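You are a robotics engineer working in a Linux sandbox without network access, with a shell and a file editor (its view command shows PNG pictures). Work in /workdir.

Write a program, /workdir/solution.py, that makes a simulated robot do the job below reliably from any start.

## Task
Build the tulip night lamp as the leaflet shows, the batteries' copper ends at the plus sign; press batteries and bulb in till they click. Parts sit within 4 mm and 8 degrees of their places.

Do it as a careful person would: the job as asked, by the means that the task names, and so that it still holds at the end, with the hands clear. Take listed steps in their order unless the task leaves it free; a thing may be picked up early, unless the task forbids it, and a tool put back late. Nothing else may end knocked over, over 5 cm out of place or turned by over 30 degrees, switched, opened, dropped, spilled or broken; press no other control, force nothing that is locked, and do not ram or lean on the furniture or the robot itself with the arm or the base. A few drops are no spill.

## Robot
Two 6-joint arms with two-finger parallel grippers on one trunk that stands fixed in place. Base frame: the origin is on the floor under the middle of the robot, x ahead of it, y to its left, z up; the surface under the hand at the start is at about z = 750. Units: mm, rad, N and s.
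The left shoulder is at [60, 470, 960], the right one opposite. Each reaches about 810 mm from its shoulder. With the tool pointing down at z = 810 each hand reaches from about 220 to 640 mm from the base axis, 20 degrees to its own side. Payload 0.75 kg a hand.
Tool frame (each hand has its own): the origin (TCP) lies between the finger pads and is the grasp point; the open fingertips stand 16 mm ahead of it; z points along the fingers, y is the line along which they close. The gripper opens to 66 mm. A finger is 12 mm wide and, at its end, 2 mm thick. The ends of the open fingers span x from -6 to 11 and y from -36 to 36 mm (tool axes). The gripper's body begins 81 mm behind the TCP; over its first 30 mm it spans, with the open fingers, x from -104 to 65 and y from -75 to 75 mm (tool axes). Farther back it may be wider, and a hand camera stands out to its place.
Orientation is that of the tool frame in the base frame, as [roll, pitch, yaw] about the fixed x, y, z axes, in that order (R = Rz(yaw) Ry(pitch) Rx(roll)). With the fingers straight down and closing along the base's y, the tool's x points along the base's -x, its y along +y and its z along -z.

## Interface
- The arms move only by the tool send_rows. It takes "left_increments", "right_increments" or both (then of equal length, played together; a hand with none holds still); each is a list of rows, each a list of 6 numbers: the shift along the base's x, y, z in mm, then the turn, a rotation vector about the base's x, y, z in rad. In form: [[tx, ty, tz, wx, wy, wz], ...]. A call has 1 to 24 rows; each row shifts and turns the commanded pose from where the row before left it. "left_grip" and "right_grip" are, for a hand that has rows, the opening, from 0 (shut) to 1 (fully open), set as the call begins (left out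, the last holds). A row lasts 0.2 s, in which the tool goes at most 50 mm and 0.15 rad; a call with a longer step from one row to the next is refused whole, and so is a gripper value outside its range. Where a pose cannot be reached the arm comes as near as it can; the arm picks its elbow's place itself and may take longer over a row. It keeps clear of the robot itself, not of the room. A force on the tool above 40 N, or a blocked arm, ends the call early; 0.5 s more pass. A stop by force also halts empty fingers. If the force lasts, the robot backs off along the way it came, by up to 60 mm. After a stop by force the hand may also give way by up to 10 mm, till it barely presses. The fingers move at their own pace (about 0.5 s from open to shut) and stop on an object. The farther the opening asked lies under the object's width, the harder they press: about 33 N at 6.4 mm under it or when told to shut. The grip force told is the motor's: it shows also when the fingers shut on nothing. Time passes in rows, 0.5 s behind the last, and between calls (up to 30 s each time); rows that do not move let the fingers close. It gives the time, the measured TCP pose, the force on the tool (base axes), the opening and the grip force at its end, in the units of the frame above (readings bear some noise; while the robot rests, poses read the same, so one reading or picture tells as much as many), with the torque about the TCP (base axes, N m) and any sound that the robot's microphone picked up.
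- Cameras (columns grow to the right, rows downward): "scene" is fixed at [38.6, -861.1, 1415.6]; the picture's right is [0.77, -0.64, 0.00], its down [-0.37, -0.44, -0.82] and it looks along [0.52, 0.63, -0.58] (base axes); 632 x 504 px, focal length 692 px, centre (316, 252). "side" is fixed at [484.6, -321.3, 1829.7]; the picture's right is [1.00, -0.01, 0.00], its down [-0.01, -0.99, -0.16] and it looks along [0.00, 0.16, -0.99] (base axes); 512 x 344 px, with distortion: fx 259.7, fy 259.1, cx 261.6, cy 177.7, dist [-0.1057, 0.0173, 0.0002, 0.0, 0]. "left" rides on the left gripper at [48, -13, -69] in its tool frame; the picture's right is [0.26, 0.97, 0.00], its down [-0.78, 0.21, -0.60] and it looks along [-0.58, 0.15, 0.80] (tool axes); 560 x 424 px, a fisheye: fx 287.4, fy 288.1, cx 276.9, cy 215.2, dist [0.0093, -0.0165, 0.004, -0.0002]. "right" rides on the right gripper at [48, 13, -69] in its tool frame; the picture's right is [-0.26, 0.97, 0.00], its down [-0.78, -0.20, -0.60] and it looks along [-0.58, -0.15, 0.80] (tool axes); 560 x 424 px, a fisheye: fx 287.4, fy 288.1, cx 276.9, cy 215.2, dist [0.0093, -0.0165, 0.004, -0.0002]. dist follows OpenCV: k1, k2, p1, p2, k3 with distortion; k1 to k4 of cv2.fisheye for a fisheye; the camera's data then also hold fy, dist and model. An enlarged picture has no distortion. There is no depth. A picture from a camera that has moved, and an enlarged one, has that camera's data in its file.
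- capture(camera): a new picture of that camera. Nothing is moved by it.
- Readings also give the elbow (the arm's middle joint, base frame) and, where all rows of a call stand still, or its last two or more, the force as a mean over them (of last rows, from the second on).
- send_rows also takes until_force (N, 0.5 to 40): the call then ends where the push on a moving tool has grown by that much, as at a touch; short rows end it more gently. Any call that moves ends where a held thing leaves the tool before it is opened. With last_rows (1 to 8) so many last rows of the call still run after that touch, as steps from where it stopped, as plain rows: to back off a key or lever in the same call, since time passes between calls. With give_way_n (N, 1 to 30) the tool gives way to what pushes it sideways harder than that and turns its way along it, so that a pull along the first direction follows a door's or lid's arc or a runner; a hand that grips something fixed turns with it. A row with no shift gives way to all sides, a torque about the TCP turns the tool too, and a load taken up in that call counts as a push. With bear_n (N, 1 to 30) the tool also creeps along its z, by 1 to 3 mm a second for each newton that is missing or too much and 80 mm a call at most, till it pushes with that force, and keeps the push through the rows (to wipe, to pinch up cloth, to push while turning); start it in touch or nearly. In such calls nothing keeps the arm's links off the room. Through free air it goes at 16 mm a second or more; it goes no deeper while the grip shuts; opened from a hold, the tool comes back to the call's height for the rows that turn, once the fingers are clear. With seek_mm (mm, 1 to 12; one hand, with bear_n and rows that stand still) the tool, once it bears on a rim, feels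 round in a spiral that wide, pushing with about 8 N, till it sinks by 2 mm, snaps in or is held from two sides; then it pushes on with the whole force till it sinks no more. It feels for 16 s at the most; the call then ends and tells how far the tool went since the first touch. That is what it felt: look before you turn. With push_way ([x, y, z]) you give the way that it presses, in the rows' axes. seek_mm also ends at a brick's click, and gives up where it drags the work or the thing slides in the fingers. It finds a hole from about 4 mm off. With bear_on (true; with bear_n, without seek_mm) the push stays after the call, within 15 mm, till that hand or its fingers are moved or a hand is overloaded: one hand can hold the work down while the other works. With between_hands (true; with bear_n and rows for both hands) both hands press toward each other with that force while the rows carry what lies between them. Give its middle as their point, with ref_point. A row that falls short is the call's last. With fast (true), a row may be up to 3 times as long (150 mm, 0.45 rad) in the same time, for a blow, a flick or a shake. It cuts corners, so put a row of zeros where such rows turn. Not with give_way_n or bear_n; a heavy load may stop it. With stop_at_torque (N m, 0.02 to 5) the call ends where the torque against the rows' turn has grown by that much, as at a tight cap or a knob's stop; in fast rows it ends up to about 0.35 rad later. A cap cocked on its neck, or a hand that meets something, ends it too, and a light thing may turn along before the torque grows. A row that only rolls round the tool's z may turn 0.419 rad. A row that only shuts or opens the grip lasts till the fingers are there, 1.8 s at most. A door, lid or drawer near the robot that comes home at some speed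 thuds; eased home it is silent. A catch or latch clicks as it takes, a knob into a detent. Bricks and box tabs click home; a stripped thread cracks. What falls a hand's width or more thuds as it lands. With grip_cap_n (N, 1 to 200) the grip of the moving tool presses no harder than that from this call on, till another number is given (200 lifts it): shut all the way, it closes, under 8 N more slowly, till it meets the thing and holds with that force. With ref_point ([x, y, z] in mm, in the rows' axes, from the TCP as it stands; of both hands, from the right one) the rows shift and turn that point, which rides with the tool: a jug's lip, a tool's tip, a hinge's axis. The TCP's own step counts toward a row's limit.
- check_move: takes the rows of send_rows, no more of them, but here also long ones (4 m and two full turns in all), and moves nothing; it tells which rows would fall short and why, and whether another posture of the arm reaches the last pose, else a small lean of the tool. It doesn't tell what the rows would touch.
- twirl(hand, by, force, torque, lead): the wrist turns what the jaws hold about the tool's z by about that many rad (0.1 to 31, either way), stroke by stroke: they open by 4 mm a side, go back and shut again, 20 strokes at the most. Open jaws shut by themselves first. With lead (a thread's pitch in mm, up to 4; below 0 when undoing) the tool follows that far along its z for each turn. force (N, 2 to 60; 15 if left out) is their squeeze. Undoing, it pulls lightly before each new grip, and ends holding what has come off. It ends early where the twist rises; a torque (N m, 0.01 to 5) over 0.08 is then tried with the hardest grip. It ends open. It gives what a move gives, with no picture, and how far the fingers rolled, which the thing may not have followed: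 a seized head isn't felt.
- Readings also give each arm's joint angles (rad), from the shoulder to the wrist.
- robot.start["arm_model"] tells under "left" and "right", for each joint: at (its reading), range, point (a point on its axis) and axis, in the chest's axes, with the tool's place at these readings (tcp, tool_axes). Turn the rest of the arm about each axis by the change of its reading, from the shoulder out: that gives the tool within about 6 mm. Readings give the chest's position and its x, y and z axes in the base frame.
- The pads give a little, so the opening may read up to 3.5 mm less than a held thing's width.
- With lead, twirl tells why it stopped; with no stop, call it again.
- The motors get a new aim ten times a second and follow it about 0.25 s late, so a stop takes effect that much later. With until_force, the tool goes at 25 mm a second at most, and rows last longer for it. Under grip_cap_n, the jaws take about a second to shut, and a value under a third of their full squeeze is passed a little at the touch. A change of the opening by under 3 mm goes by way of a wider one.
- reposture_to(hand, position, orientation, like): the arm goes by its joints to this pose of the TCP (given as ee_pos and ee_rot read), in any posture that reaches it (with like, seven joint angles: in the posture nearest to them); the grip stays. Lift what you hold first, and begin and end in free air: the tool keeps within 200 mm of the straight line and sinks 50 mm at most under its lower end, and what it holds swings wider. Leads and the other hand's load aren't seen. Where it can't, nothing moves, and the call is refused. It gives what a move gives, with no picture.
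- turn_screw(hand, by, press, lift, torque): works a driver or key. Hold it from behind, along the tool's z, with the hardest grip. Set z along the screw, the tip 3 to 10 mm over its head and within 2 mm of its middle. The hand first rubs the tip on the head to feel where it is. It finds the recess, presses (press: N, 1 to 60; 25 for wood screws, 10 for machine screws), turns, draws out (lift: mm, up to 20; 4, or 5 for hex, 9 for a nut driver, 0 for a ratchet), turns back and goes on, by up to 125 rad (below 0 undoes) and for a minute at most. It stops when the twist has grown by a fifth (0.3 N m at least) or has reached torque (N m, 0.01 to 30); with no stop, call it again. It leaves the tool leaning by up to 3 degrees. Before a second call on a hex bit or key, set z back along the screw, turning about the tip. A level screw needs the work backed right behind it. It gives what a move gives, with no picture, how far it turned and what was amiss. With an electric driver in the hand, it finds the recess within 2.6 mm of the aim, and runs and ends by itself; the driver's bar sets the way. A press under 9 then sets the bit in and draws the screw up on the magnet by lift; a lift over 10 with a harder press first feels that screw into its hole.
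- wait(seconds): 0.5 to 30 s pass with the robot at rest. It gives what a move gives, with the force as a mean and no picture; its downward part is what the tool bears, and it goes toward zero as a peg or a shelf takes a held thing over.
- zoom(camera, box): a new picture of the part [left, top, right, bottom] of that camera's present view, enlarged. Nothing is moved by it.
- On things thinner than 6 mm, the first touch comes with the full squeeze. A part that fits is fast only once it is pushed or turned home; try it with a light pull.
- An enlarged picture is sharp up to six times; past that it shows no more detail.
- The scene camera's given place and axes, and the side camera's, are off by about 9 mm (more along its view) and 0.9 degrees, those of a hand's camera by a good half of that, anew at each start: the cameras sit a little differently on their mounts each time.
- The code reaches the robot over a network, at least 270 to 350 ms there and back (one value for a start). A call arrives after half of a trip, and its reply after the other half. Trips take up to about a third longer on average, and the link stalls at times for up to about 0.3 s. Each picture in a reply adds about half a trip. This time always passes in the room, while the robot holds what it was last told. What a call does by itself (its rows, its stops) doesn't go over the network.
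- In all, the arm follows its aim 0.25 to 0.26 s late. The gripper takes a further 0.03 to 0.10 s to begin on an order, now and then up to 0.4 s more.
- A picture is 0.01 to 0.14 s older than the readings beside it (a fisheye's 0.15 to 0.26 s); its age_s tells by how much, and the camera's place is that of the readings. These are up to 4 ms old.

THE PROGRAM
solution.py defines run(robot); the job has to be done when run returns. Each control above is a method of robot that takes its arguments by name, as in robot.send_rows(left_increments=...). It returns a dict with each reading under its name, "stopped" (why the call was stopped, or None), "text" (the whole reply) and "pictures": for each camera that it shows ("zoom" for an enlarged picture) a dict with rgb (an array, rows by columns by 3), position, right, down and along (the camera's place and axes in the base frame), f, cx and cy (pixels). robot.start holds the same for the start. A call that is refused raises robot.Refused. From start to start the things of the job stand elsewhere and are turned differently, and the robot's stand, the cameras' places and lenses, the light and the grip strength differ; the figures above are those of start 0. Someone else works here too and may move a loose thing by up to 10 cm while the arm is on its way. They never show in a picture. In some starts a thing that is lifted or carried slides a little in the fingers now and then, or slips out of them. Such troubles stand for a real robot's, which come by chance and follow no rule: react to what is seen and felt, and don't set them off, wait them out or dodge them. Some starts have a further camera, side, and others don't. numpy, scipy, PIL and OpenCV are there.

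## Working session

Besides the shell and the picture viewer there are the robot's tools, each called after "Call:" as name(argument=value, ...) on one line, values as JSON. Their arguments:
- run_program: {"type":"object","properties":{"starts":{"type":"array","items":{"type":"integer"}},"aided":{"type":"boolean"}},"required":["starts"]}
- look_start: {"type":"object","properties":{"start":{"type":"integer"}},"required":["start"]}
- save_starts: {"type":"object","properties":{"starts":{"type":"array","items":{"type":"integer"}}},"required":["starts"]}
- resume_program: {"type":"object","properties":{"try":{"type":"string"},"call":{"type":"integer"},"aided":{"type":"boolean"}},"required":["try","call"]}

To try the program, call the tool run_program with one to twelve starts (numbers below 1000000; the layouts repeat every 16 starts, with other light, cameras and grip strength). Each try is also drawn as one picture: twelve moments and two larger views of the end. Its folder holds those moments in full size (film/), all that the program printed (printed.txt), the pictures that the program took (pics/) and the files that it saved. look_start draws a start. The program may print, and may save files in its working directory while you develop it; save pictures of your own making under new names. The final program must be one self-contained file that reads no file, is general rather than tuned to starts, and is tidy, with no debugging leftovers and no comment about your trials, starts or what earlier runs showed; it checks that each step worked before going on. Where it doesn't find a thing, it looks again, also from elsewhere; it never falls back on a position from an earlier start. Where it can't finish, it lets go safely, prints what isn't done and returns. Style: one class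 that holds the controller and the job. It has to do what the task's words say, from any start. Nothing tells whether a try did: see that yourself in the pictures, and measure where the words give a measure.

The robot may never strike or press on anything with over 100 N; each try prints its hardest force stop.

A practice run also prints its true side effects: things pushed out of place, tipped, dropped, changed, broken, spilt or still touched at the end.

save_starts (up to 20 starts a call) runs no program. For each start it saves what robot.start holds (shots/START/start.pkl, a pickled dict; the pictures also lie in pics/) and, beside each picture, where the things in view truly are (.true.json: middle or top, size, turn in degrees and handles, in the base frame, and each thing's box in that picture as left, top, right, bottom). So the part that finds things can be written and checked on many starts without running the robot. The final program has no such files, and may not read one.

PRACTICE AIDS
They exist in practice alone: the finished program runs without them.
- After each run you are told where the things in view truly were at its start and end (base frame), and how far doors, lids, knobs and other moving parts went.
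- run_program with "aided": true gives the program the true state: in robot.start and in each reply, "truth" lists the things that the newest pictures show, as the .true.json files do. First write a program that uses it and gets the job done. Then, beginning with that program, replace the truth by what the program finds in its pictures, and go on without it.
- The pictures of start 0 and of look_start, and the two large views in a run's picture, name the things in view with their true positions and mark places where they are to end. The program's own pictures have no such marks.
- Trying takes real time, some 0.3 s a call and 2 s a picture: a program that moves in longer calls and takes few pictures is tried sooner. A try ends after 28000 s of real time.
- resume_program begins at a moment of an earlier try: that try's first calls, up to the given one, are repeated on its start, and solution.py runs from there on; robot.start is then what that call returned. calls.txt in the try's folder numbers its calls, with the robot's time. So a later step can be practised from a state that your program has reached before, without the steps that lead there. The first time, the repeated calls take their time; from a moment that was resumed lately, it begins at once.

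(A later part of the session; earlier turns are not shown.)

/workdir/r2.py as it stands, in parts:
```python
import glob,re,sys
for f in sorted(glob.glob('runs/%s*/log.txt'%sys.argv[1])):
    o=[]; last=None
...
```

```bash
cd /workdir && sed -n 330,640p src/f_job.py
```

```text
    def mismatch(self, sighting, error, T):
        return sighting.weight @ untwist(inv(self.camera(sighting.arm, sighting.q, error) @ sighting.seen) @ T)

    def adjust(self):
        """Solves for both arms' joint offsets, camera mounts and shoulders, and for the landmarks' places."""
        marks = list({id(s.mark): s.mark for s in self.sightings}.values())

        def unpack(x):
            errors = {arm.name: error for arm, error in zip(self.arms, x[:30].reshape(2, 15) * ERROR_SPREADS)}
            return errors, {id(mark): shifted(spin(yaw), (a, b, TABLE))
                            for mark, (a, b, yaw) in zip(marks, x[30:].reshape(-1, 3))}

        def residuals(x):
            errors, places = unpack(x)
            return np.concatenate([x[:30]] + [self.mismatch(s, errors[s.arm.name], places[id(s.mark)])
                                              for s in self.sightings])

        start = [arm.error / ERROR_SPREADS for arm in self.arms] + [np.r_[m.T[:2, 3], yaw_of(m.T)] for m in marks]
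        solved = least_squares(residuals, np.concatenate(start), method='lm', ftol=1e-4)
        errors, places = unpack(solved.x)
        for arm in self.arms:
            arm.error = errors[arm.name]
            arm.shoulder = SHOULDERS[arm.name] + arm.error[12:]
        for mark in marks:
            mark.T = places[id(mark)]
        self.discord = 2 * solved.cost

    def note_sighting(self, thing, result):
        """Adds a sighting; if it contradicts the arm's earlier ones of that landmark, it replaces them."""
        view, noise = result.view, result.doubt + np.diag([.4] * 3 + [.003] * 3) ** 2
        sighting = Record(arm=view.arm, q=view.q, kind=thing.kind, mark=thing.mark, seen=inv(view.T) @ result.T,
                          weight=np.linalg.cholesky(inv(noise)).T)
        before = self.discord
        self.sightings.append(sighting)
        self.adjust()
        self.trace('sighting', self.discord - before)
        if self.discord > before + 25:
            self.sightings = [s for s in self.sightings if s.arm is not view.arm or s.kind != thing.kind] + [sighting]
            sighting.mark = thing.mark = Record(T=result.T)
            self.adjust()
        thing.T = thing.mark.T

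    def sensitivity(self, arm, q, T):
        """How a sighting of a landmark at T changes with each of the arm's errors and with the landmark's place."""
        sighting = Record(arm=arm, q=q, seen=inv(self.camera(arm, q, arm.error)) @ T, weight=np.diag([2.] * 3 + [200.] * 3))
        return np.array([self.mismatch(sighting, arm.error + d * ERROR_SPREADS * 1e-3, T) * 1e3 for d in np.eye(15)[:12]]
                        + [sighting.weight[i] * size for i, size in ((0, 100), (1, 100), (5, 1))]).T

    def landmark(self, arm, kind):
        """Finds a large thing before the arm is calibrated."""
        for view in self.survey([arm]):
            result = self.detect(view, kind)
            if result:
                thing = new_thing(kind, result.T)
                thing.mark = Record(T=result.T)
                self.note_sighting(thing, result)
                return thing
        raise RuntimeError(f'the {kind} was not found')

    def calibrate(self, arm, thing, count):
        """Looks at a landmark from the postures that tell most about the arm's errors."""
        for _ in range(count + 7):
            rates = [self.sensitivity(arm, s.q, s.mark.T) for s in self.sightings if s.arm is arm]
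            doubt = inv(np.eye(15) + sum(J.T @ J for J in rates))
            options = [v for v in self.vantages(arm, thing.T[:3, 3], 230, 450, .5)
                       if thing.T[0, 3] + v.ray[0] * 90 / v.ray[2] > 270]
            for v in options:
                J = self.sensitivity(arm, v.q - arm.error[:6], thing.T)
                v.spread = J @ doubt @ J.T
                v.worth = np.linalg.slogdet(np.eye(6) + v.spread)[1] - .6 * abs(v.q - self.joints(arm)).max()
            if not options:
                return
            best = max(options, key=lambda v: v.worth)
            fresh = not any(s.arm is arm and s.mark is thing.mark for s in self.sightings)
            error = np.clip(np.sqrt(np.trace(best.spread[:3, :3])), 25 if fresh else 8, 45)
            self.travel(arm, best.T)
            view, spreads = self.look_at(arm, [thing], error), [error] * 3 + [error / 200] * 3
            result = recognise(view, thing.shape, [thing.T], error, [], spreads)
            self.trace('fit', 'cal', thing, result)
            if result.share < SURE:
                result = self.detect(self.look(arm), thing.kind)
            if result:
                self.note_sighting(thing, result)
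            if sum(s.arm is arm and s.mark is thing.mark for s in self.sightings) >= count:
                return

    # ------------------------------------------------------------ finding things

    def take_stock(self):
        """Calibrates both arms and finds everything on the table."""
        right, left = self.arms
        self.foot = self.landmark(right, 'foot')
        self.calibrate(right, self.foot, 6)
        self.board = self.landmark(left, 'board')
        self.calibrate(left, self.board, 4)
        self.calibrate(left, self.foot, 2)
        self.board.T = self.board.mark.T
        leaflet, scores = new_thing('leaflet', LEAFLET_PLACES[0]), 0
        self.lamp = [self.foot]
        self.things += [self.foot, self.board, leaflet] + [new_thing('tulip', self.board.T @ pose(p=p)) for p in RACK]
        for view in self.survey([left, right]):
            scores += likeness(coarser(view, leaflet.T[:3, 3], 4), leaflet.shape, LEAFLET_PLACES, 10)
            leaflet.T = LEAFLET_PLACES[np.argmax(scores)]
            for kind in STOCK:
                while kind in self.missing() and (result := self.detect(view, kind)):
                    self.things.append(new_thing(kind, result.T))
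            if not self.missing():
                break
        else:
            raise RuntimeError('not found: ' + ', '.join(self.missing()))
        self.things = [thing for thing in self.things if thing.kind != 'unseen']
        self.floor = TABLE + 12
        self.find(self.foot)

    def of_kind(self, kind):
        return [thing for thing in self.things if thing.kind == kind]

    def missing(self):
        return [kind for kind, count in STOCK.items() if len(self.of_kind(kind)) < count]

    def put(self, thing, T):
        """Notes a thing's pose, with the least turn that its symmetry allows; the parts of the lamp keep together."""
        T = max(T @ np.array(spins(thing.shape.turns)), key=lambda P: (P * thing.T)[:3, :3].sum())
        change = T @ inv(thing.T)
        for part in self.lamp if self.built(thing) else [thing]:
            part.T = change @ part.T

    def built(self, thing):
        return any(thing is part for part in self.lamp)

    def track(self, view, thing, error):
        """Refines the pose of a thing that is about where it was; tells whether it is, or None if in doubt."""
        spreads = ON_TABLE if self.built(thing) else LOOSE
        result = fit([view] + thing.views, thing.shape, thing.T, error, spreads, self.hiding(thing))
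        self.trace('fit', 'track', thing, result)
        if result.share > FAIR:
            self.put(thing, result.T)
            return True
        return False if result.share < GONE and result.count > 25 else None

    def face(self, thing):
        """Brings a free camera close over a thing, with a clear line of sight from a new side."""
        point, options = middle_of(thing), []
        near, steep = 110 + thing.shape.radius, {'foot': .97, 'tulip': .7}.get(thing.kind, .85)
        for far, arm in product((90, 260), [arm for arm in self.arms if arm.load is None]):
            for v in self.vantages(arm, point, near, near + far) if far == 90 or not options else []:
                line = point - v.ray * np.linspace(thing.shape.radius, v.reach, 16)[:, None]
                hidden = room(np.c_[line, np.linspace(.6 * thing.shape.radius, 5, 16)], self.besides(thing), 0).min() < 0
                stale = sum(5 * max(0, .9 - angle(v.ray, point - view.T[:3, 3])) + (view.arm is not arm)
                            for view in thing.views)
                effort = .3 * v.cost + .4 * abs(v.q - self.joints(arm)).max() + arm.parked + (arm.name == 'left')
                options.append((effort + 6 * abs(v.ray[2] + steep) + 4 * hidden + stale + v.reach / 100, arm, v))
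        if not options:
            raise RuntimeError(f'the {thing.kind} is out of sight')
        _, arm, best = min(options, key=lambda option: option[0])
        self.park(arm.other)
        self.travel(arm, best.T, gap=OPEN)
        return arm

    def find(self, thing):
        """Makes sure where a thing is, a slim one from two sides, and searches the table if it is not there."""
        for attempt in range(6):
            thing.views = []
            view = self.look_at(self.face(thing), [thing], 20)
            result = recognise(view, thing.shape, [thing.T], 12, self.hiding(thing), LOOSE)
            self.trace('fit', 'find', thing, result)
            if result.share > SURE - .04 * attempt:
                self.put(thing, result.T)
                if np.ptp(thing.shape.hull[:, 0]) > 50:
                    return
                thing.views = [view]
                view = self.look_at(self.face(thing), [thing], 14)
                if self.track(view, thing, 8):
                    return thing.views.append(view)
            result = self.detect(self.look(view.arm), thing.kind, thing)
            if attempt and not result:
                free = [arm for arm in self.arms if arm.load is None]
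                result = next(filter(None, (self.detect(view, thing.kind, thing) for view in self.survey(free))), None)
            if result:
                self.put(thing, result.T)
        raise RuntimeError(f'the {thing.kind} was lost')

    def find_lamp(self, busy):
        """Has the other arm find the foot anew, and then the dome or else the deck, whose holes tell the heading."""
        self.park(busy)
        self.find(self.foot)
        for part in [part for part in self.lamp if part.kind in ('deck', 'dome')][-1:]:
            self.find(part)
        self.park(busy.other)

    # ------------------------------------------------------------ planning a move

    def ease(self, thing, T, height, skew=0.):
        """For each arm and hold: its cost with the part at T and height mm above, the tool's pose and the opening.

        With a skew, the fingers come down askew around a lying part and turn it as they close.
        """
        ways, things = HANDLING[thing.kind].holds, self.besides(thing)
        if thing.shape.turns == ROUND:
            T = pose(frame(T[:3, 2], Z + .01 * X), T[:3, 3])
        poses = T @ pose(rot(X * skew), ways[0].point) @ pose(p=-ways[0].point) @ np.array(spins(thing.shape.turns))
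        tools = (poses @ np.array([hold.T for hold in ways])[:, None]).reshape(-1, 4, 4)
        gaps = [min(OPEN, hold.gap + 32 * abs(np.tan(skew))) for hold in ways]
        found = []
        for arm in self.arms:
            costs = strain(arm.shoulder, tools) + strain(arm.shoulder, shifted(tools, Z * height)) + 8 * abs(skew)
            costs[(tools[:, 2, 2] > .05) | (abs(tools[:, 2, 1]) > .45)] = np.inf
            usable = np.flatnonzero(costs < np.inf)
            if len(usable):
                own = np.array([gripper(arm.name, round(gap)) for gap in gaps])[usable // len(poses)]
                balls = arm_balls(arm.shoulder, tools[usable], own)
                sizes = balls[..., 3]
                costs[usable] += 3 * np.maximum(0, .2 * sizes - room(balls, things, enough=10)).max(1)
                costs[usable] += 4 * np.max([np.maximum(0, 1 - room(balls + (0, 0, lift, 0), things) / (3 + .6 * sizes))
                                             for lift in (4, 35)], (0, 2)) ** 2
            for hold, gap, row, options in zip(ways, gaps, costs.reshape(len(ways), -1), tools.reshape(len(ways), -1, 4, 4)):
                cost = row.min() + sum(plan.arm is arm and plan.hold is hold for plan in thing.failures)
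                found.append(Record(arm=arm, hold=hold, gap=gap, cost=cost, tool=options[row.argmin()]))
        return found

    def free_spots(self, thing):
        """Yields a few spots, of the table or the board, where a part has room and both arms reach it."""
        edge = min(apply(large.T, large.shape.hull)[:, 0].min() for large in (self.foot, self.board))
        extent = norm(apply(resting(thing.shape), thing.shape.hull)[:, :2], axis=1).max()
        grid = np.stack(np.broadcast_arrays(np.arange(edge - 9, 595, 3)[:, None], np.arange(-333, 334, 3), TABLE), -1)
        grid[..., 2] += 8 * (abs(apply(inv(self.board.T), grid)[..., :2]) < (115, 80)).all(-1)
        free = room(np.insert(grid + 3 * Z, 3, 0, -1), self.besides(thing), 0, 3) > 1
        spare = 3 * distance_transform_edt(np.pad(free, 1))[1:-1:2, 1:-1:2] - extent
        spots, spare = grid[::2, ::2][spare > 4], spare[spare > 4]
        tall = room(np.insert(spots + 95 * Z, 3, 0, -1), self.besides(thing), 0, 110)
        far = np.max([norm(spots[:, :2] - shoulder[:2], axis=1) for shoulder in SHOULDERS.values()], 0)
        merit = .7 * tall - np.maximum(far, 560) + 3 * np.minimum(spare, 12)
        for _ in range(4):
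            spot = spots[merit.argmax()]
            yield spot
            merit[norm(spots - spot, axis=1) < 60] -= 1000

    def stopovers(self, thing):
        """Poses in which a part could rest on the free spots."""
        return [shifted(turn @ resting(thing.shape), spot) for spot in self.free_spots(thing) for turn in spins(6)]

    def choose(self, thing, goal, taking=None):
        """How to move a part next: straight to its goal, or first to a stopover if that is much easier.

        Ways of taking it that are given are good for the move to a stopover only.
        """
        style = HANDLING[thing.kind]

        def plan(taking, placing, final, extra=0.):
            a, b = min(zip(taking, placing), key=lambda pair: pair[0].cost + pair[1].cost + pair[0].hold.cost)
            return Record(arm=a.arm, hold=a.hold, gap=a.gap, cost=a.cost + b.cost + a.hold.cost + extra, final=final,
                          grasp=inv(thing.T) @ a.tool, goal=b.tool @ inv(a.hold.T))

        here, placing = self.ease(thing, thing.T, style.reach_in + 25), self.ease(thing, goal, style.hover)
        best, taking = plan(here, placing, True), taking or here
        if best.cost < 6:
            return best
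        if min(way.cost for way in taking) > 5 and thing.shape.turns == ROUND and abs(thing.T[2, 2]) < .5:
            askew = [self.ease(thing, thing.T, style.reach_in + 25, skew) for skew in (-1, -.7, -.35, .35, .7, 1)]
            taking = [min(ways, key=lambda way: way.cost) for ways in zip(taking, *askew)]
        least = min(way.cost for way in taking) + min(way.cost + way.hold.cost for way in placing) + 3
        for via in self.stopovers(thing):
            if best.cost < least + 2:
                break
            there = self.ease(thing, via, style.hover)
            best = min(best, plan(taking, there, False, plan(there, placing, True).cost + 3), key=lambda p: p.cost)
        return best

    # ------------------------------------------------------------ handling a part

    def grip(self, arm, style, gap):
        """Brings the fingers to an opening, and orders it anew if a stop by force has halted them."""
        stopped = self.send(arm, np.zeros((6, 6)), gap, grip_cap_n=style.squeeze)
        if stopped:
            self.send(arm, np.zeros((8, 6)), None if slipped(stopped) else gap)

    def take_hold(self, thing, plan):
        """Closes the fingers on a part; gives the things on which it stands, or None if it was not gripped."""
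        arm, hold, style = plan.arm, plan.hold, HANDLING[thing.kind]
        before, pads = thing.T, apply(inv(hold.T), hold.point)
        self.park(arm.other)
        stopped = self.fly_in(arm, shifted(thing.T @ plan.grasp, Z * style.reach_in), 30, plan.gap)
        view = self.look_at(arm, [thing], 10)
        seen = not stopped and self.track(view, thing, 4)
        if not stopped and (seen is False or max(misplacement(thing.shape, thing.T, before)) > 10):
            return None
        bases = [other for other in self.besides(thing)
                 if room(np.r_[thing.T[:3, 3], 0], [other], 0) < 0 and self.track(view, other, 5)]
        goal = thing.T @ plan.grasp
        if seen and self.glide(arm, shifted(goal, Z * style.reach_in), pads, 1.) and self.sink(arm, goal, pads, 10) < 3:
            thing.views = []
            self.grip(arm, style, hold.width * style.shut)
            if -3 < hold.width - arm.gap < style.give:
                held = inv(self.tool(arm)) @ goal @ inv(hold.T)
                arm.load, arm.held = thing, shifted(held, -Y * apply(held, hold.point)[1])
                return bases
            self.send(arm, np.zeros((4, 6)), plan.gap)
        thing.failures.append(plan)
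        self.rise(arm, 40)
        return None

    def pick(self, thing, plan):
        """Takes hold of a part and lifts it; tells whether it is in the hand."""
        arm, bases = plan.arm, self.take_hold(thing, plan)
        if bases is None:
            return False
        self.lift(arm, bases)
        self.aim(arm, plan.hold)
        if arm.load is None:
            thing.failures.append(plan)
```

```bash
cd /workdir && sed -n 640,910p src/f_job.py; cat src/g_run.py; cat build.py; cat trace.py; cat x_ring3.py
```

```text
            thing.failures.append(plan)
            self.send(arm, np.zeros((4, 6)), plan.gap)
            self.rise(arm, 40)
        return arm.load is not None

    def square_up(self, thing, plan):
        """Turns a part that is on its seat but askew, with the wrist alone."""
        if self.take_hold(thing, plan) is not None:
            axis = self.tool(plan.arm)[:3, 2]
            turn = wrap(yaw_of(plan.goal) - yaw_of(thing.T), 2 * np.pi / thing.shape.turns) / axis[2]
            self.send(plan.arm, [np.r_[0, 0, 0, axis * turn / 6]] * 6 + [np.zeros(6)])
            self.let_go(plan.arm, thing, plan.hold.gap)
            thing.failures.append(plan)

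    def push_home(self, ring, dome, seat):
        """Pushes down a ring that hangs on the knob, with a fingertip on either side where it is neither high nor low."""
        options = [(strain(arm.shoulder, shifted(T, 30 * Z)) + hold.cost + 15 * abs(T[:3, 1] @ ring.T[:3, 2]), arm, hold)
                   for arm, hold in product(self.arms, STRADDLES) for T in [dome.T @ seat @ hold.T]]
        _, arm, hold = min(options, key=lambda option: option[0])
        tips = apply(inv(hold.T), hold.point)
        self.park(arm.other)
        self.fly_in(arm, shifted(dome.T @ seat @ hold.T, 24 * Z), 30, hold.gap)
        seen = self.track(self.look_at(arm, [ring, dome], 8), dome, 4)
        if seen and self.glide(arm, shifted(dome.T @ seat @ hold.T, 24 * Z), tips, 1.):
            left = self.sink(arm, dome.T @ seat @ hold.T, tips, 6, 12)
            self.trace('pushed', left)
            self.relax(arm)
            ring.T = dome.T @ seat
        self.rise(arm, 45)

    def lift(self, arm, bases):
        """Lifts the part in the hand, and puts it back if one of the bases on which it stood comes along.

        A standing tulip is first set upright, or it would jam in its hole.
        """
        start, T = self.tool(arm), self.tool(arm) @ arm.held
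        upright = swung(start, apply(T, Z * 10), np.cross(T[:3, 2], Z) * (arm.load.kind == 'tulip' and T[2, 2] > .9))
        self.follow(arm, self.line(arm, [start, upright, shifted(upright, Z * 45)]))
        if arm.load and bases:
            self.hiding()
            view = self.look_at(arm, [arm.load], 10)
            if any(self.track(view, base, 5) is False for base in bases):
                self.follow(arm, self.line(arm, [self.tool(arm), upright]))
                self.lose(arm)

    def lose(self, arm):
        """Notes that the part has left the hand; it is taken to be on its seat or on the table, whichever is below."""
        if arm.load is None:
            return
        thing, arm.load = arm.load, None
        thing.T = self.tool(arm) @ arm.held
        if norm((thing.T - thing.seat)[:2, 3]) < 10:
            thing.T = thing.seat
        else:
            thing.T = shifted(grounded(thing.shape, thing.T), np.r_[middle_of(thing)[:2], TABLE])
        self.trace('lost', thing.kind, thing.T[:3, 3])

    def measure(self, arm, hold, view):
        """Measures the part in the hand; tells whether it was recognised.

        If its outline fits badly, it is sought as if it had slid or swung between the fingers.
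        """
        thing, shape = arm.load, arm.load.shape
        others = self.hiding(thing)
        if HANDLING[thing.kind].soft:
            shape = squashed(shape, arm.held[1, :3], np.clip(arm.gap / hold.width, .4, 1))
        pinch, across = apply(thing.T, hold.point), self.tool(arm)[:3, 1]
        pivot = pose(frame(arm.held[2, :3] - thing.T[2, :3], arm.held[0, :3]), hold.point)
        results = [fit([view], shape, thing.T, 4, IN_HAND, others, pivot)]
        if results[0].share < .85:
            starts = [shifted(swung(thing.T, pinch, across * a), Z * z) for a in (-.06, .06) for z in (-6, 0, 6)]
            results += [fit([view], shape, T, 5, IN_HAND, others, pivot) for T in starts]
        if max(result.share for result in results) < SURE:
            starts = search(view, shape, [swung(thing.T, pinch, across * a) for a in np.arange(-8, 9) * .08], 9, 3)
            results += [fit([view], shape, T, 4, LOOSE, others, pivot) for T in starts]
        result = max(results, key=lambda r: r.share + r.even + .14 * (r is results[0]))
        self.trace('fit', 'held' if result is results[0] else 'slid', thing, result)
        if result.share > .5:
            thing.T = onto_stem_end(view, result.T, pinch, others) if thing.kind == 'tulip' else result.T
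            arm.held = inv(self.tool(arm)) @ thing.T
            self.trace('tip', thing.T[:3, 3] - result.T[:3, 3])
        return result.share > .5

    def aim(self, arm, hold, anchor=None, error=2.5):
        """Looks at the part in the hand and at the anchor below it; tells whether both are where they should be.

        An anchor that is hard to see is trusted, and one that is gone is sought with the free hand. A part that
        is neither seen nor felt is lost.
        """
        if arm.load is None:
            return False
        self.hiding()
        view = self.look_at(arm, [arm.load] + [anchor] * bool(anchor), 8)
        if anchor and self.track(view, anchor, error) is False:
            self.rise(arm, HANDLING[arm.load.kind].hover)
            self.find_lamp(arm)
            return False
        measured = self.measure(arm, hold, view)
        if not measured and arm.squeeze < .5:
            self.lose(arm)
        return measured

    def press(self, arm, point, most):
        """Presses down at a point that rides with the tool, harder and harder until it clicks."""
        J = jacobian(arm.shoulder, self.joints(arm), apply(self.tool(arm), point))
        row = jacobian(arm.shoulder, self.joints(arm)) @ (J.T @ np.r_[-2.5 * Z, 0, 0, 0] / STIFFNESS)
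        for _ in range(0, most, 5):
            if self.clicked or self.send(arm, [row, row, np.zeros(6)]):
                break

    def place(self, thing, plan, anchor):
        """Carries the part in the hand to its goal and lets go; tells whether it got there, else lays it down.

        The goal is a seat on the anchor or, with no anchor, a spot on the table.
        """
        arm, hold, style = plan.arm, plan.hold, HANDLING[thing.kind]
        seat = inv(anchor.T) @ plan.goal if anchor else plan.goal

        def goal(height):
            return shifted((anchor.T @ seat if anchor else seat) @ inv(arm.held), Z * height)

        def lead():
            return apply(arm.held, np.zeros(3) if anchor else thing.shape.middle)

        def over_spot():
            stopped = self.fly_in(arm, goal(style.entry), 30)
            self.aim(arm, hold)
            return not stopped and arm.load and self.glide(arm, goal(style.entry), lead(), 3)

        def over_seat():
            top = style.mouth or style.entry
            if self.fly_in(arm, goal(top), style.hover - top) or not self.aim(arm, hold, anchor, 5):
                return False
            if style.mouth and not (self.glide(arm, goal(top), lead(), 3)
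                                    and self.sink(arm, goal(style.entry + 20), lead(), 16) < 3
                                    and self.aim(arm, hold, anchor, 4)):
                return False
            return (self.glide(arm, goal(style.entry + 7), lead(), 3) and self.aim(arm, hold, anchor)
                    and self.glide(arm, goal(style.entry), lead(), style.within))

        for attempt in range(4):
            if over_seat() if anchor else over_spot():
                left = self.sink(arm, goal(style.stop), lead(), 6) + style.stop
                self.trace('sunk', left)
                if anchor and left < style.entry - 5:
                    self.press(arm, lead(), style.push)
                self.relax(arm)
                known = self.clicked or self.aim(arm, hold, anchor) or arm.load and not anchor
                shift, turn = misplacement(thing.shape, self.tool(arm) @ arm.held, goal(0) @ arm.held)
                self.trace('seated', known, shift, turn, self.clicked)
                allowed = 6 if not anchor else 1.5 if style.push else max(4, 4 + style.stop)
                if self.clicked or known and turn < 10 and shift < allowed or anchor and shift < style.catch:
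                    self.let_go(arm, thing, hold.gap)
                    return True
            self.rise(arm, max(0, goal(style.hover)[2, 3] - self.tool(arm)[2, 3]))
            if arm.load is None:
                return False
            if anchor and attempt == 1:
                self.find_lamp(arm)
        thing.failures.append(plan)
        self.set_down(arm)
        return False

    def let_go(self, arm, thing, gap):
        arm.load, thing.T = None, self.tool(arm) @ arm.held
        self.send(arm, np.zeros((4, 6)), gap)
        self.rise(arm, HANDLING[thing.kind].reach_in + 25)

    def set_down(self, arm):
        """Lays the part in the hand on a free spot, the way it rests there if the hold allows that, and lets go."""
        thing, now = arm.load, grounded(arm.load.shape, self.tool(arm) @ arm.held)
        at_rest = [via @ turn for via in self.stopovers(thing) for turn in spins(thing.shape.turns)]
        as_is = [shifted(turn @ now, spot) for spot in self.free_spots(thing) for turn in spins(6)]
        tools = np.array(at_rest + as_is) @ inv(arm.held)
        gaps = room(arm_balls(arm.shoulder, tools, gripper(arm.name, round(arm.gap) + 10)), self.besides()).min(1)
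        costs = strain(arm.shoulder, tools) - np.minimum(gaps, 2) + 9 * (abs(tools[:, 2, 1]) > .45)
        costs[len(at_rest):] += 6
        goal, lead = tools[costs.argmin()], apply(arm.held, thing.shape.middle)
        self.fly_in(arm, shifted(goal, 12 * Z), 40)
        self.sink(arm, shifted(goal, -12 * Z), lead, 5)
        self.relax(arm)
        self.let_go(arm, thing, min(OPEN, arm.gap + 24))

    def install(self, thing, anchor, seat):
        """Brings a part to its seat, given in the anchor's frame, and checks that it sits there."""
        for _ in range(8):
            thing.seat = anchor.T @ seat
            self.find(thing)
            if self.sits(thing, anchor.T @ seat):
                thing.views = []
                return self.lamp.append(thing)
            off = thing.T[:3, 3] - apply(anchor.T, seat[:3, 3])
            if norm(off[:2]) < 8 and 3 < off[2] < HANDLING[thing.kind].catch + 3:
                self.push_home(thing, anchor, seat)
                continue
            plan = self.choose(thing, anchor.T @ seat)
            self.trace('plan', thing, plan)
            if plan.cost == np.inf:
                raise RuntimeError(f'the {thing.kind} is out of reach')
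            shift, turn = misplacement(thing.shape, thing.T, plan.goal)
            if thing.shape.turns != ROUND and shift < 3 and turn < 25:
                self.square_up(thing, plan)
            elif self.pick(thing, plan) and self.place(thing, plan, anchor if plan.final else None) and plan.final:
                thing.T = anchor.T @ seat
                view = self.look_at(plan.arm, [thing, anchor], 8)
                seen = self.track(view, anchor, 3) is not False and self.track(view, thing, 4)
                self.trace('checked', seen, *misplacement(thing.shape, thing.T, anchor.T @ seat))
                if self.clicked or seen and self.sits(thing, anchor.T @ seat):
                    thing.T = anchor.T @ seat if self.clicked else thing.T
                    return self.lamp.append(thing)
        raise RuntimeError(f'the {thing.kind} is not in its place')

    def sits(self, thing, seat):
        shift, turn = misplacement(thing.shape, thing.T, seat)
        return shift < (2 if HANDLING[thing.kind].push else 4) and turn < (7 if thing.shape.turns == ROUND else 5.5)

    def make_room(self, thing, goal, coming):
        """Moves a part elsewhere if it could hardly be taken once a thing that is yet to come stands there."""
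        for _ in range(3):
            taking = self.ease(thing, thing.T, HANDLING[thing.kind].reach_in + 25)
            self.things.append(coming)
            later = self.ease(thing, thing.T, HANDLING[thing.kind].reach_in + 25)
            cramped = min(way.cost for way in later) > min(way.cost for way in taking) + 3
            plan = cramped and self.choose(thing, goal, taking)
            self.things.pop()
            if not plan or plan.final:
                return
            if thing.views and self.pick(thing, plan) and self.place(thing, plan, None):
                return
            self.find(thing)

    # ------------------------------------------------------------ the leaflet's steps

    def loose(self, kind):
        """The part of a kind that is farthest from the foot and not yet in the lamp."""
        parts = [thing for thing in self.of_kind(kind) if not self.built(thing)]
        return max(parts, key=lambda thing: norm(middle_of(thing) - middle_of(self.foot)))

    def build(self):
        self.take_stock()
        for y in (-21, 21):
            self.install(self.loose('battery'), self.foot, pose(frame(X, Z), (0, y, 19.2)))
        deck, dome, ring = (self.loose(kind) for kind in ('deck', 'dome', 'ring'))
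        self.install(deck, self.foot, pose(p=Z * 30))
        self.foot.kind, self.foot.shape = 'lamp', SHAPES['lamp']
        self.install(self.loose('bulb'), deck, pose(p=Z * 10))
        for hole in sorted(DECK_HOLES, key=lambda hole: -norm(apply(deck.T, hole) - SHOULDERS['right'])):
            self.install(self.loose('tulip'), deck, pose(p=hole + Z * 6))
        coming = new_thing('dome', self.foot.T @ pose(p=Z * 34.7))
        self.make_room(ring, coming.T @ pose(p=Z * 143), coming)
        self.install(dome, self.foot, pose(p=Z * 34.7))
        dome.T = pose(frame(dome.T[:3, 2], self.foot.T[:3, 0]), dome.T[:3, 3])
        self.install(ring, dome, pose(p=Z * 143))

    def retire(self):
        """Sets down whatever is still held, and takes the hands away."""
        for arm in self.arms:
            if arm.load:
                self.set_down(arm)
            self.park(arm)

    def undone(self):
        return [kind for kind, count in STOCK.items() if sum(part.kind == kind for part in self.lamp) < count]

    def trace(self, *what):
        pass

def run(robot):
    builder = LampBuilder(robot)
    try:
        builder.build()
    except Exception as trouble:
        print(f'Stopped: {trouble}. Not in the lamp: {", ".join(builder.undone())}.')
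    builder.retire()
import glob,sys
def source(skip=()):
    return '\n'.join(open(f).read().rstrip('\n')+'\n' for f in sorted(glob.glob('/workdir/src/*.py')) if not any(s in f for s in skip))
def load():
    import types
    m=types.ModuleType('S'); src=source(); open('/workdir/pics/S.py','w').write(src); exec(compile(src,'/workdir/pics/S.py','exec'),m.__dict__); return m
if __name__=='__main__':
    src=source()
    if len(sys.argv)>1: src+='\n\n'+'\n'.join(open(f).read() for f in sys.argv[1:])
    open('/workdir/solution.py','w').write(src)
import pickle, time, traceback
np.set_printoptions(precision=1,suppress=True,linewidth=200,legacy='1.25')
KIND={'wooden lamp foot':'foot','green moss deck':'deck','pink chenille tulip':'tulip','clear dome':'dome','pink bow ring':'ring','teal battery':'battery','plug-in bulb':'bulb','tulip board':'board'}
LOG=open('log.txt','w'); MAXFINDS=10; MAXSURVEY=26
DEG=np.array([1,1,1,57.3,57.3,57.3])
class Spy:
    def __init__(s,robot): s.r=robot; s.start=robot.start; s.Refused=robot.Refused; s.n=0; s.truth=robot.start.get('truth',[]); s.clock=0
    def __getattr__(s,k):
        def call(**a):
            r=getattr(s.r,k)(**a); s.n+=1; s.clock=r.get('clock',s.clock)
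            if r.get('pictures') and 'truth' in r: s.truth=r['truth']
            return r
        return call
def drawn(r,i=0,size=360):
    v,e=r.scaled[i],r.edges[i]; k=max(1,int(900/v.tone.shape[0]))
    im=cv2.resize((255*(np.clip(v.tone,0,255)/255)**.8).astype(np.uint8),None,fx=k,fy=k,interpolation=cv2.INTER_CUBIC)
    if e is None: return cv2.resize(im,(size,size))
    uv=pixels_of(v,apply(shifted(r.T,r.slips[i]),e.points))
    c=((uv.min(0)+uv.max(0))/2*k); q=max(np.ptp(uv,axis=0).max()*k*.7,30); z=size/2/q
    im=cv2.warpAffine(im,np.array([[z,0,size/2-c[0]*z],[0,z,size/2-c[1]*z]]),(size,size),flags=cv2.INTER_LINEAR)
    for p,g in zip(uv,e.good): cv2.circle(im,tuple(int(round(x)) for x in (((p+.5)*k-.5)-c)*z+size/2),1,(0,255,255) if g else (255,0,0),-1)
    return im
Base=LampBuilder
class Dev(Base):
    def __init__(s,robot):
        s.spy=Spy(robot); global RESUME; RESUME=None
        if robot.start['clock']>1:
            import glob
            q=np.r_[joints_read('right',robot.start),joints_read('left',robot.start)]
            c=[(np.abs(np.concatenate([a['q'] for a in pickle.load(open(f,'rb'))['arms']])-q).max(),-int(f.split('/')[3][:3]),f) for f in glob.glob('/workdir/runs/*/state_*.pkl') if int(f.split('/')[3][:3])>=15]
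            RESUME=min(c,key=lambda x:(round(x[0],3),x[1]))[2]; print(RESUME,min(c)[0],file=LOG)
        if RESUME: s.spy.start=dict(robot.start,pictures=pickle.load(open('/workdir/shots/0/start.pkl','rb'))['pictures'])
        s.views=[]; s.k=0; Base.__init__(s,s.spy); Dev.me=s
    def say(s,*a): print('[%d %.0fs]'%(s.spy.n,s.spy.clock),*a,flush=True,file=LOG)
    def versus(s,kind,T):
        c=apply(T,SHAPES[kind].middle); t=[t for t in s.spy.truth if KIND.get(t['name'])==kind.replace('lamp','foot')]
        if not t: return ''
        t=min(t,key=lambda t:np.linalg.norm(t['centre']-c)); return 'vs %s'%(c-t['centre'])
    def save(s,tag,r):
        s.k+=1; im=drawn(r); cv2.putText(im,'%d %s %.2f'%(s.spy.n,tag,r.share),(4,14),0,.5,(255,255,0)); cv2.imwrite('f%03d_%03d_%s.jpg'%(s.spy.n,s.k,tag.replace(' ','_')),im[...,::-1])
    def trace(s,tag,*a):
        if tag=='send':
            arm,rows=a; r=s.reply; rest=r['text']
            snd=[l for l in rest.split('\n') if 'heard' in l.lower()]
            if r['stopped'] or snd: s.say('  !',arm.name,str(r['stopped'])[:90],r.get('heard'),'F',np.array(r[arm.name+'_force']))
            if getattr(s,'loud',0): s.say('    mv',arm.name[0],np.sum(rows,0)*DEG,'->',s.tool(arm)[:3,3],'F',np.array(r[arm.name+'_force']),'gap %.1f'%arm.gap,'g%.1f'%r[arm.name+'_grip_force'])
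        elif tag=='look':
            v=a[0]; s.views.append(dict(n=s.spy.n,hand=v.arm.name,q=v.q,T=v.T,gap=v.arm.gap,error=v.arm.error,truth=s.spy.truth,things=[(t.kind,t.T) for t in s.things],held=[(a.name,a.held) for a in s.arms if a.load]))
        elif tag=='fit':
            why,t,r=a; s.say('fit',why,t.kind,'%.2f'%r.share,'moved',step_between(t.T,r.T)*DEG,s.versus(t.kind,r.T)); s.save(why+' '+t.kind,r)
        elif tag=='tip':
            if norm(a[0])>1.5: s.say(tag,a[0])
        elif tag=='landmark': s.say(tag,a[0],[('%.2f'%r.share,r.T[:3,3]) for r,v in a[1]])
        elif tag=='candidates':
            s.say(tag,a[0],[('%.2f'%r.share,apply(r.T,SHAPES[a[0]].middle)) for r in a[1]])
            for r in a[1][:STOCK.get(a[0],1)+1]: s.save('cand '+a[0],r)
        elif tag=='plan':
            t,p=a; s.say('plan',t.kind,t.T[:3,3],p.arm.name,'cost %.1f'%p.cost,'final' if p.final else 'via %s'%p.goal[:3,3],'lean %.0f'%np.degrees(np.arctan2(-p.hold.T[2,0],-p.hold.T[2,2])),'gap %.0f'%p.gap)
        else: s.say(tag,*[round(float(x),2) if isinstance(x,(float,np.floating)) else x for x in a])
    def take_stock(s):
        if RESUME: return s.restore()
        Base.take_stock(s)
        for a in s.arms: s.say(a.name,a.error*([57.3]*6+[1]*3+[57.3]*3+[1]*3))
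        s.say('things',' '.join('%s%s'%(t.kind,t.T[:3,3].round()) for t in s.things)); s.say('cpu',time.process_time())
    def pick(s,*a):
        s.loud=1; r=Base.pick(s,*a); s.loud=0; s.say('picked',r); return r
    def place(s,*a):
        s.loud=1; r=Base.place(s,*a); s.loud=0; s.say('placed',r); return r
    def install(s,t,*a):
        done=[d for d in getattr(s,'done',[]) if d.kind==t.kind]
        if done:
            s.done=[d for d in s.done if d is not done[0]]; s.lamp.append(done[0]); return
        s.dump(); s.finds=0; s.say('=== install',t.kind)
        return Base.install(s,t,*a)
    def find(s,t):
        s.finds=getattr(s,'finds',0)+1
        if s.finds>MAXFINDS: raise Exception('dev abort')
        return Base.find(s,t)
    def survey(s,arms):
        for v in Base.survey(s,arms):
            s.surveys=getattr(s,'surveys',0)+1
            if s.surveys>MAXSURVEY: raise Exception('dev abort')
            yield v
    def undone(s):
        traceback.print_exc(file=LOG); return Base.undone(s)
    def square_up(s,*a):
        s.loud=1; s.say('square up'); Base.square_up(s,*a); s.loud=0
    def dump(s):
        pickle.dump(dict(arms=[{k:v for k,v in vars(a).items() if k not in('other','load')} for a in s.arms],rng=s.random,things=[(t.kind,t.T,([i for i,p in enumerate(s.lamp) if t is p]+[0])[0]) for t in s.things]),open('state_%03d.pkl'%s.spy.n,'wb'))
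    def restore(s):
        st=pickle.load(open(RESUME,'rb')); s.spy.n=int(RESUME[-7:-4]); s.random=st['rng']
        for a,d in zip(s.arms,st['arms']): vars(a).update(d)
        s.read(s.spy.start); s.things=[new_thing(k,T) for k,T,_ in st['things']]; s.foot=(s.of_kind('foot')+s.of_kind('lamp'))[0]; s.board=s.of_kind('board')[0]; s.lamp=[s.foot]; s.floor=TABLE+12
        s.foot.kind,s.foot.shape='foot',SHAPES['foot']
        s.done=[t for i,t in sorted(((x[2],t) for x,t in zip(st['things'],s.things) if x[2]),key=lambda p:p[0])]
LampBuilder=Dev
plain=run
def run(robot):
    try: plain(robot)
    except Exception: print(traceback.format_exc()[-60:]); traceback.print_exc(file=LOG)
    Dev.me.say('end cpu',time.process_time()); pickle.dump(Dev.me.views,open('views.pkl','wb'))
def place(s,t,plan,anchor):
    if t.kind=='ring' and anchor and getattr(s,'off',None) is not None:
        s.say('#### offset',s.off); plan.goal=plan.goal@pose(p=s.off); s.off=None
    s.loud=1; r=Base.place(s,t,plan,anchor); s.loud=0; s.say('placed',r); return r
def push_home(s,*a):
    s.loud=1; s.say('push home'); Base.push_home(s,*a); s.loud=0
def build(s):
    def offset(k):
        a=np.radians([90,270,60,240,120,300][(int(s.spy.start['left_ee_pos'][2]*10)+k)%6]); s.off=np.array([np.cos(a),np.sin(a),0])*(1.8,2.4,2.4)[k]
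    offset(0); Base.build(s)
    dome,ring=s.of_kind('dome')[0],s.of_kind('ring')[0]
    def truth(tag):
        s.look(s.arms[0]); s.say(tag,[(t['name'][:9],t['centre'],t['yaw'],t['tilt']) for t in s.spy.truth if 'ring' in t['name'] or 'clear dome' in t['name'] or 'foot' in t['name']])
    truth('result')
    for k in (1,):
        s.say('#### variant',k); s.finds=0; s.surveys=0; ring.failures=[]; s.lamp=[p for p in s.lamp if p is not ring]
        s.find(ring); p=s.choose(ring,dome.T@pose(p=Z*143)); s.trace('plan',ring,p); offset(k)
        if p.final and s.pick(ring,p) and s.place(ring,p,dome): ring.T=dome.T@pose(p=Z*143)
        s.off=None; s.install(ring,dome,pose(p=Z*143))
        truth('result')
Dev.build=build; Dev.place=place; Dev.push_home=push_home
```

```bash
cd /workdir && ls runs | sed 's/_start.*//' | sort | uniq -c | tr '\n' ' '; echo; grep -H " lost " runs/0[12]*/log.txt | sed 's/runs\///; s/\/log.txt//' | cut -c1-120 | head -70; cat r2.py; cat seg.py; cat dev.py | head -80
```

```text
      1 002       1 003       3 004       2 005       1 006       1 007       1 008       1 009       1 010       1 011       1 012       1 013       3 014       6 015       1 016       1 017       1 018       1 019       1 020      12 021       3 022      12 023      12 024      12 025      12 027 
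021_start19:[414 1011s] lost ring [ 312.4 -198.7  750.2]
022_start19:[457 1014s] lost ring [459.8 -69.3 750.7]
022_start26:[403 854s] lost ring [ 432.8 -178.3  750.5]
023_start37:[487 1097s] lost ring [ 290.2 -288.8  750.2]
023_start37:[513 1169s] lost ring [ 483.2 -223.   927.7]
023_start37:[539 1231s] lost ring [ 284.1 -293.7  750.1]
023_start38:[553 1194s] lost ring [ 410.4 -154.4  750.1]
023_start38:[570 1233s] lost ring [ 411.3 -154.8  750. ]
023_start38:[585 1271s] lost ring [ 413.7 -153.1  750.2]
023_start38:[603 1322s] lost ring [ 415.4 -148.6  750.1]
023_start45:[463 1045s] lost ring [ 439.4 -127.   928.3]
023_start45:[482 1087s] lost ring [ 439.4 -127.   928.3]
023_start45:[505 1147s] lost ring [447.7 -13.7 750.1]
023_start45:[524 1194s] lost ring [444.2  -7.6 750.2]
023_start45:[546 1258s] lost ring [244.3 -55.4 750.1]
023_start45:[573 1333s] lost ring [243.2 -49.  750.3]
023_start46:[84 216s] lost battery [390.1 325.4 761.9]
023_start46:[454 1004s] lost ring [316.4 -39.5 750.1]
023_start46:[469 1040s] lost ring [312.8 -45.2 750.1]
023_start47:[285 703s] lost deck [ 406.  -364.9  750.8]
024_start50:[148 451s] lost ring [ 443.6 -524.9  901.1]
024_start51:[104 282s] lost ring [ 541.7 -327.5  894.6]
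024_start51:[169 429s] lost ring [466.8 -59.3 750.1]
024_start51:[187 467s] lost ring [465.3 -59.2 750.1]
024_start51:[208 516s] lost ring [ 540.3 -267.   751.4]
024_start51:[236 573s] lost ring [ 531.2 -130.1  750.1]
024_start51:[329 754s] lost ring [461.9 -68.3 750.2]
024_start51:[548 1193s] lost ring [468.2 -64.9 750.2]
024_start51:[610 1323s] lost ring [471.4 -61.2 750.1]
024_start52:[117 304s] lost ring [ 316.7 -513.1  903.2]
024_start53:[125 330s] lost ring [ 288.2 -290.9  750.1]
024_start53:[140 365s] lost ring [ 282.  -291.8  750.1]
024_start53:[162 434s] lost ring [ 463.2 -571.9  898.6]
024_start53:[199 516s] lost ring [ 463.4 -571.6  898.2]
024_start54:[139 346s] lost ring [ 389.  -519.3  900.3]
024_start55:[108 296s] lost ring [ 543.4 -312.1  893. ]
024_start57:[143 383s] lost ring [ 380.4 -496.4  899.3]
024_start59:[329 786s] lost ring [308.6   0.4 750.9]
024_start59:[347 834s] lost ring [306.5  -1.2 751.1]
024_start59:[422 1012s] lost ring [321.9 -13.2 750.2]
024_start59:[438 1050s] lost ring [323.9 -19.3 750.2]
024_start60:[131 344s] lost ring [ 282.  -592.9  750.3]
024_start60:[304 747s] lost ring [ 286.  -584.6  901.3]
024_start61:[154 399s] lost ring [288.7 -91.9 750. ]
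024_start61:[287 667s] lost ring [282.5 -86.9 750. ]
024_start61:[362 835s] lost ring [284.2 -83.6 750.1]
024_start61:[377 870s] lost ring [282.2 -83.8 750.1]
024_start61:[456 1038s] lost ring [ 506.  -318.6  898.4]
024_start63:[100 275s] lost ring [ 375.4 -506.4  902.2]
025_start64:[529 1196s] lost ring [ 572.3 -197.6  928. ]
025_start64:[548 1234s] lost ring [ 572.1 -197.6  928.3]
025_start65:[591 1326s] lost ring [492.9 -67.5 928.2]
025_start66:[449 1032s] lost dome [ 441.4 -520.8  751.1]
025_start66:[631 1396s] lost ring [ 455.3 -159.6  928.6]
025_start66:[650 1436s] lost ring [ 454.2 -160.1  927.7]
025_start67:[559 1191s] lost ring [ 314.6 -199.5  929.5]
025_start69:[568 1205s] lost ring [ 482.5 -222.1  927.9]
025_start70:[544 1199s] lost ring [ 556.  -194.5  927.8]
025_start70:[608 1342s] lost ring [ 557.6 -194.2  927.3]
025_start70:[717 1574s] lost ring [ 551.3 -201.7  750.1]
025_start72:[595 1302s] lost ring [ 511.7 -197.5  927.9]
025_start73:[511 1159s] lost ring [344.9 -73.8 750.1]
025_start73:[561 1260s] lost ring [ 291.6 -173.5  928.7]
025_start74:[201 466s] lost deck [ 489.2 -352.6  752.4]
025_start74:[575 1206s] lost ring [422.   -8.2 751.6]
025_start74:[728 1520s] lost ring [ 585.4 -225.   927.9]
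025_start77:[512 1123s] lost ring [ 436.8 -121.   933.6]
025_start77:[595 1294s] lost ring [ 436.3 -118.6  928.3]
025_start77:[643 1389s] lost ring [ 441.9 -123.8  934.4]
025_start78:[443 971s] lost ring [315.5 -13.2 750.4]
import glob,re,sys
for f in sorted(glob.glob('runs/%s*/log.txt'%sys.argv[1])):
    o=[]; last=None
    for l in open(f).read().split('\n'):
        if '=== install' in l: o.append('\n   '+l.split()[-1][:4]+'@'+l[1:l.index(' ')]+':' if l.split()[-1]=='ring' and len(sys.argv)>2 else l.split()[-1][:4].upper()+'@'+l[1:l.index(' ')])
        elif '#### ' in l: o.append('#'+l.split('#### ')[1].replace('variant ','')[:4])
        elif ' plan ' in l: o.append('|%s%s/%s%s'%(re.search(r'\] (right|left) cost',l)[1][0],re.search(r'lean (\S+)',l)[1],re.search(r'cost (\S+)',l)[1].split('.')[0],'' if 'final' in l else '*'))
        elif ' mv ' in l: last=l
        elif 'picked' in l: o.append('P-' if 'False' in l else 'P'+('(%s,%s)'%tuple(last.split()[-2:]) if len(sys.argv)>2 and 23<float(last.split()[-2])<35 else ''))
        elif 'seated' in l:
            a,b=map(float,l.split()[4:6])
            if a>3 or b>5: o.append('s%.0f/%.0f'%(a,b))
        elif 'placed False' in l: o.append('X')
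        elif '] lost' in l: o.append('LOST')
        elif 'left the tool' in l: o.append('!')
        elif 'passed its limit' in l: o.append('F!')
        elif 'thud' in l: o.append('thud')
        elif 'square up' in l: o.append('SQ')
        elif '] pushed' in l: o.append('PUSH'+l.split()[-1])
        elif 'unfolded' in l: o.append('UNFOLD')
        elif 'blocked' in l: o.append('BLOCKED')
        elif 'fit slid' in l: o.append('slid')
        elif '] checked' in l:
            w=l.split()
            if w[3]!='True' or float(w[4])>2.5 or float(w[5])>4: o.append('chk(%s %.0f %.0f)'%(w[3][0],float(w[4]),float(w[5])))
        elif l.startswith(('Exception','Runtime','Value','Index','Type')): o.append(l[:30])
    print(f.split('/')[1][9:],' '.join(o))
import sys,re,glob
f=glob.glob('runs/%s*%s/log.txt'%tuple(sys.argv[1].split(':')))[0]; a,b=int(sys.argv[2]),int(sys.argv[3]); skip=sys.argv[4] if len(sys.argv)>4 else 'zzz'
for l in open(f):
    m=re.match(r'\[(\d+) ',l)
    if m and a<=int(m[1])<=b and not re.search(skip,l):
        l=re.sub(r' \d+s\]',']',l); l=re.sub(r'stopped in | \((right|left) hand\): the held thing|; the commanded pose.*?(?= None| thud| snap)','',l); l=re.sub(r'\[ +','[',re.sub(r' +',' ',l)).replace(' 0. 0. 0. ]',']')
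        print(l.rstrip()[:150])
import build, pickle, numpy as np, cv2, time, sys
from PIL import Image
S=build.load(); globals().update({k:v for k,v in S.__dict__.items() if not k.startswith('__')})
np.set_printoptions(precision=2,suppress=True,linewidth=200,legacy='1.25')
def mkview(p,mask=None,T=None):
    m=np.zeros(p['rgb'].shape[:2],np.float32) if mask is None else mask.astype(np.float32)
    return Record(lens=lens_of(p),T=camera_of(p) if T is None else T,tone=cv2.GaussianBlur(p['rgb'].astype(np.float32),(0,0),.6),mask=m,rgb=p['rgb'])
def draw(v,edges,T=None,k=1,crop=None):
    im=cv2.resize((255*(np.clip(v.tone,0,255)/255)**.8).astype(np.uint8),None,fx=k,fy=k,interpolation=cv2.INTER_CUBIC)
    if edges is None: return im
    uv=pixels_of(v,apply(T,edges.points))
    for p,g in zip(uv,edges.good): cv2.circle(im,tuple(int(round(x)) for x in (p+.5)*k-.5),1,(0,255,255) if g else (255,0,0),-1)
    if crop:
        c=((uv.min(0)+uv.max(0))/2*k); r=max(np.ptp(uv,axis=0).max()*k*.6,30)
        im=cv2.warpAffine(im,np.array([[crop/2/r,0,crop/2-c[0]*crop/2/r],[0,crop/2/r,crop/2-c[1]*crop/2/r]]),(crop,crop),flags=cv2.INTER_AREA)
    return im
def sheet(ims,cols,name='pics/m.png'):
    h=max(i.shape[0] for i in ims); w=max(i.shape[1] for i in ims); M=np.zeros(((len(ims)+cols-1)//cols*h,cols*w,3),np.uint8)
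    for k,i in enumerate(ims): M[k//cols*h:k//cols*h+i.shape[0],k%cols*w:k%cols*w+i.shape[1]]=i
    Image.fromarray(M).save(name)
def tune(make,par,free,cases,spreads,rounds=3,reaches=(3,2,2),minshare=.6):
    """cases: list of [views,T]; refines parameters of make(**par)"""
    from scipy.spatial import cKDTree
    for it in range(rounds):
        shape=make(**par); alts=[make(**{**par,k:par[k]+.02}) for k in free]; H=np.eye(len(free))*.5; b=np.zeros(len(free)); sh=[]
        for c in cases:
            f=fit(c[0],shape,c[1],reaches,spreads); c[1]=f.T; sh.append(f.share)
            Hc=np.zeros((6+len(free),)*2); bc=np.zeros(6+len(free)); Hc[:6,:6]=np.diag(1/np.array(spreads,float)**2)
            for v,e,s in zip(c[0],f.edges,f.shares):
                if e is None or s<minshare: continue
                r,J=misfit(v,e,f.T); eye=apply(inv(f.T),v.T[:3,3]); cols=[]
                for a in alts:
                    P=outline(a,eye)[0]; d,i=cKDTree(P).query(e.points); cols.append(((P[i]-e.points)*J[:,:3]).sum(1)/.02*(d<.1))
                J=np.c_[J,np.array(cols).T]; w=np.minimum(3*e.worth,1)/(1+r**2)**2; Hc+=J.T@(J*w[:,None]); bc+=J.T@(w*r)
            g=Hc[6:,:6]@np.linalg.inv(Hc[:6,:6]); H+=Hc[6:,6:]-g@Hc[:6,6:]; b+=bc[6:]-g@bc[:6]
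        x=np.linalg.solve(H,b)
        for k,d in zip(free,x): par[k]=round(par[k]+float(np.clip(d,-1,1)),2)
        print('share %.2f'%np.mean(sh),{k:par[k] for k in free})
    return par

import json,glob
def loadpic(f):
    p=json.load(open(f[:-4]+'.json')); p['rgb']=np.array(Image.open(f).convert('RGB')); return p
class Fake:
    def __init__(s,start): s.start=start
def builder(start):
    return LampBuilder(Fake(pickle.load(open(f'shots/{start}/start.pkl','rb'))))
def review(b,hand,p):
    arm=b.arms[hand]; arm.q=inverse(hand,camera_of(p)@inv(arm.mount))
    class R:
        def zoom(s,**k): return dict(pictures=dict(zoom=p))
        def capture(s,**k): return dict(pictures={hand:p})
    b.robot=R(); return b.look(hand) if 'model' in p else b.look(hand,np.zeros(3),10)
def show(v,shape,T,k=1,crop=None,others=()):
    f=fit([v],shape,T,FINEST,[1e-3]*3+[1e-5]*3,others=others); return draw(v,f.edges[0],T,k,crop)
def rect(v,T,xr,yr,k=10,grid=5):
    xs=np.arange(xr[0],xr[1],1/k); ys=np.arange(yr[1],yr[0],-1/k)
    uv=pixels_of(v,apply(T,np.stack(np.broadcast_arrays(xs[None],ys[:,None],0.),-1))).astype(np.float32)
    im=(255*(np.clip(cv2.remap(v.tone,uv[...,0],uv[...,1],cv2.INTER_CUBIC),0,255)/255.)**.8).astype(np.uint8)
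    for x in range(int(np.ceil(xr[0]/grid))*grid,int(xr[1]),grid):
        for y in range(int(np.ceil(yr[0]/grid))*grid,int(yr[1]),grid):
            cv2.drawMarker(im,(int(round((x-xr[0])*k)),int(round((yr[1]-y)*k))),(0,255,255) if x%(2*grid)==0 and y%(2*grid)==0 else (0,100,255),cv2.MARKER_CROSS,5,1)
        if x%(2*grid)==0: cv2.putText(im,str(x),(int((x-xr[0])*k)-6,10),0,0.4,(255,255,0))
    for y in range(int(np.ceil(yr[0]/2/grid))*2*grid,int(yr[1]),2*grid): cv2.putText(im,str(y),(0,int((yr[1]-y)*k)+3),0,0.4,(255,255,0))
    return im
def side(v,T):
    a=T[:3,2]; n=v.T[:3,3]-T[:3,3]; n=unit(n-a*(n@a)); return pose(np.stack([np.cross(a,n),a,n],1),T[:3,3])
def drawfit(r,i,size=400):
    v,e=r.scaled[i],r.edges[i]
    return draw(v,e,shifted(r.T,r.slips[i]),max(1,int(900/v.tone.shape[0])),size) if e is not None else np.zeros((size,size,3),np.uint8)
def tune(make,par,free,cases,spreads,rounds=3,error=1.5,play=.7):
    from scipy.spatial import cKDTree
    for it in range(rounds):
        shape=make(**par); alts=[make(**{**par,k:par[k]+.02}) for k in free]; n=len(free); H=np.eye(n)*2.; b=np.zeros(n); sh=[]
        for c in cases:
            f=fit(c[0],shape,c[1],error,spreads,play=play); c[1]=f.T; sh+=f.shares; m=len(c[0])
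            Hc=np.zeros((n+6+3*m,)*2); bc=np.zeros(n+6+3*m); Hc[n:n+6,n:n+6]=np.diag(1/np.array(spreads,float)**2); Hc[n+6:,n+6:]=np.eye(3*m)/play**2*10
            for i,(v,e) in enumerate(zip(f.scaled,f.edges)):
                if e is None or f.shares[i]<.3: continue
                T=shifted(f.T,f.slips[i]); r,J=misfit(v,e,T); eye=apply(inv(T),v.T[:3,3]); A=np.zeros((len(r),n+6+3*m))
```

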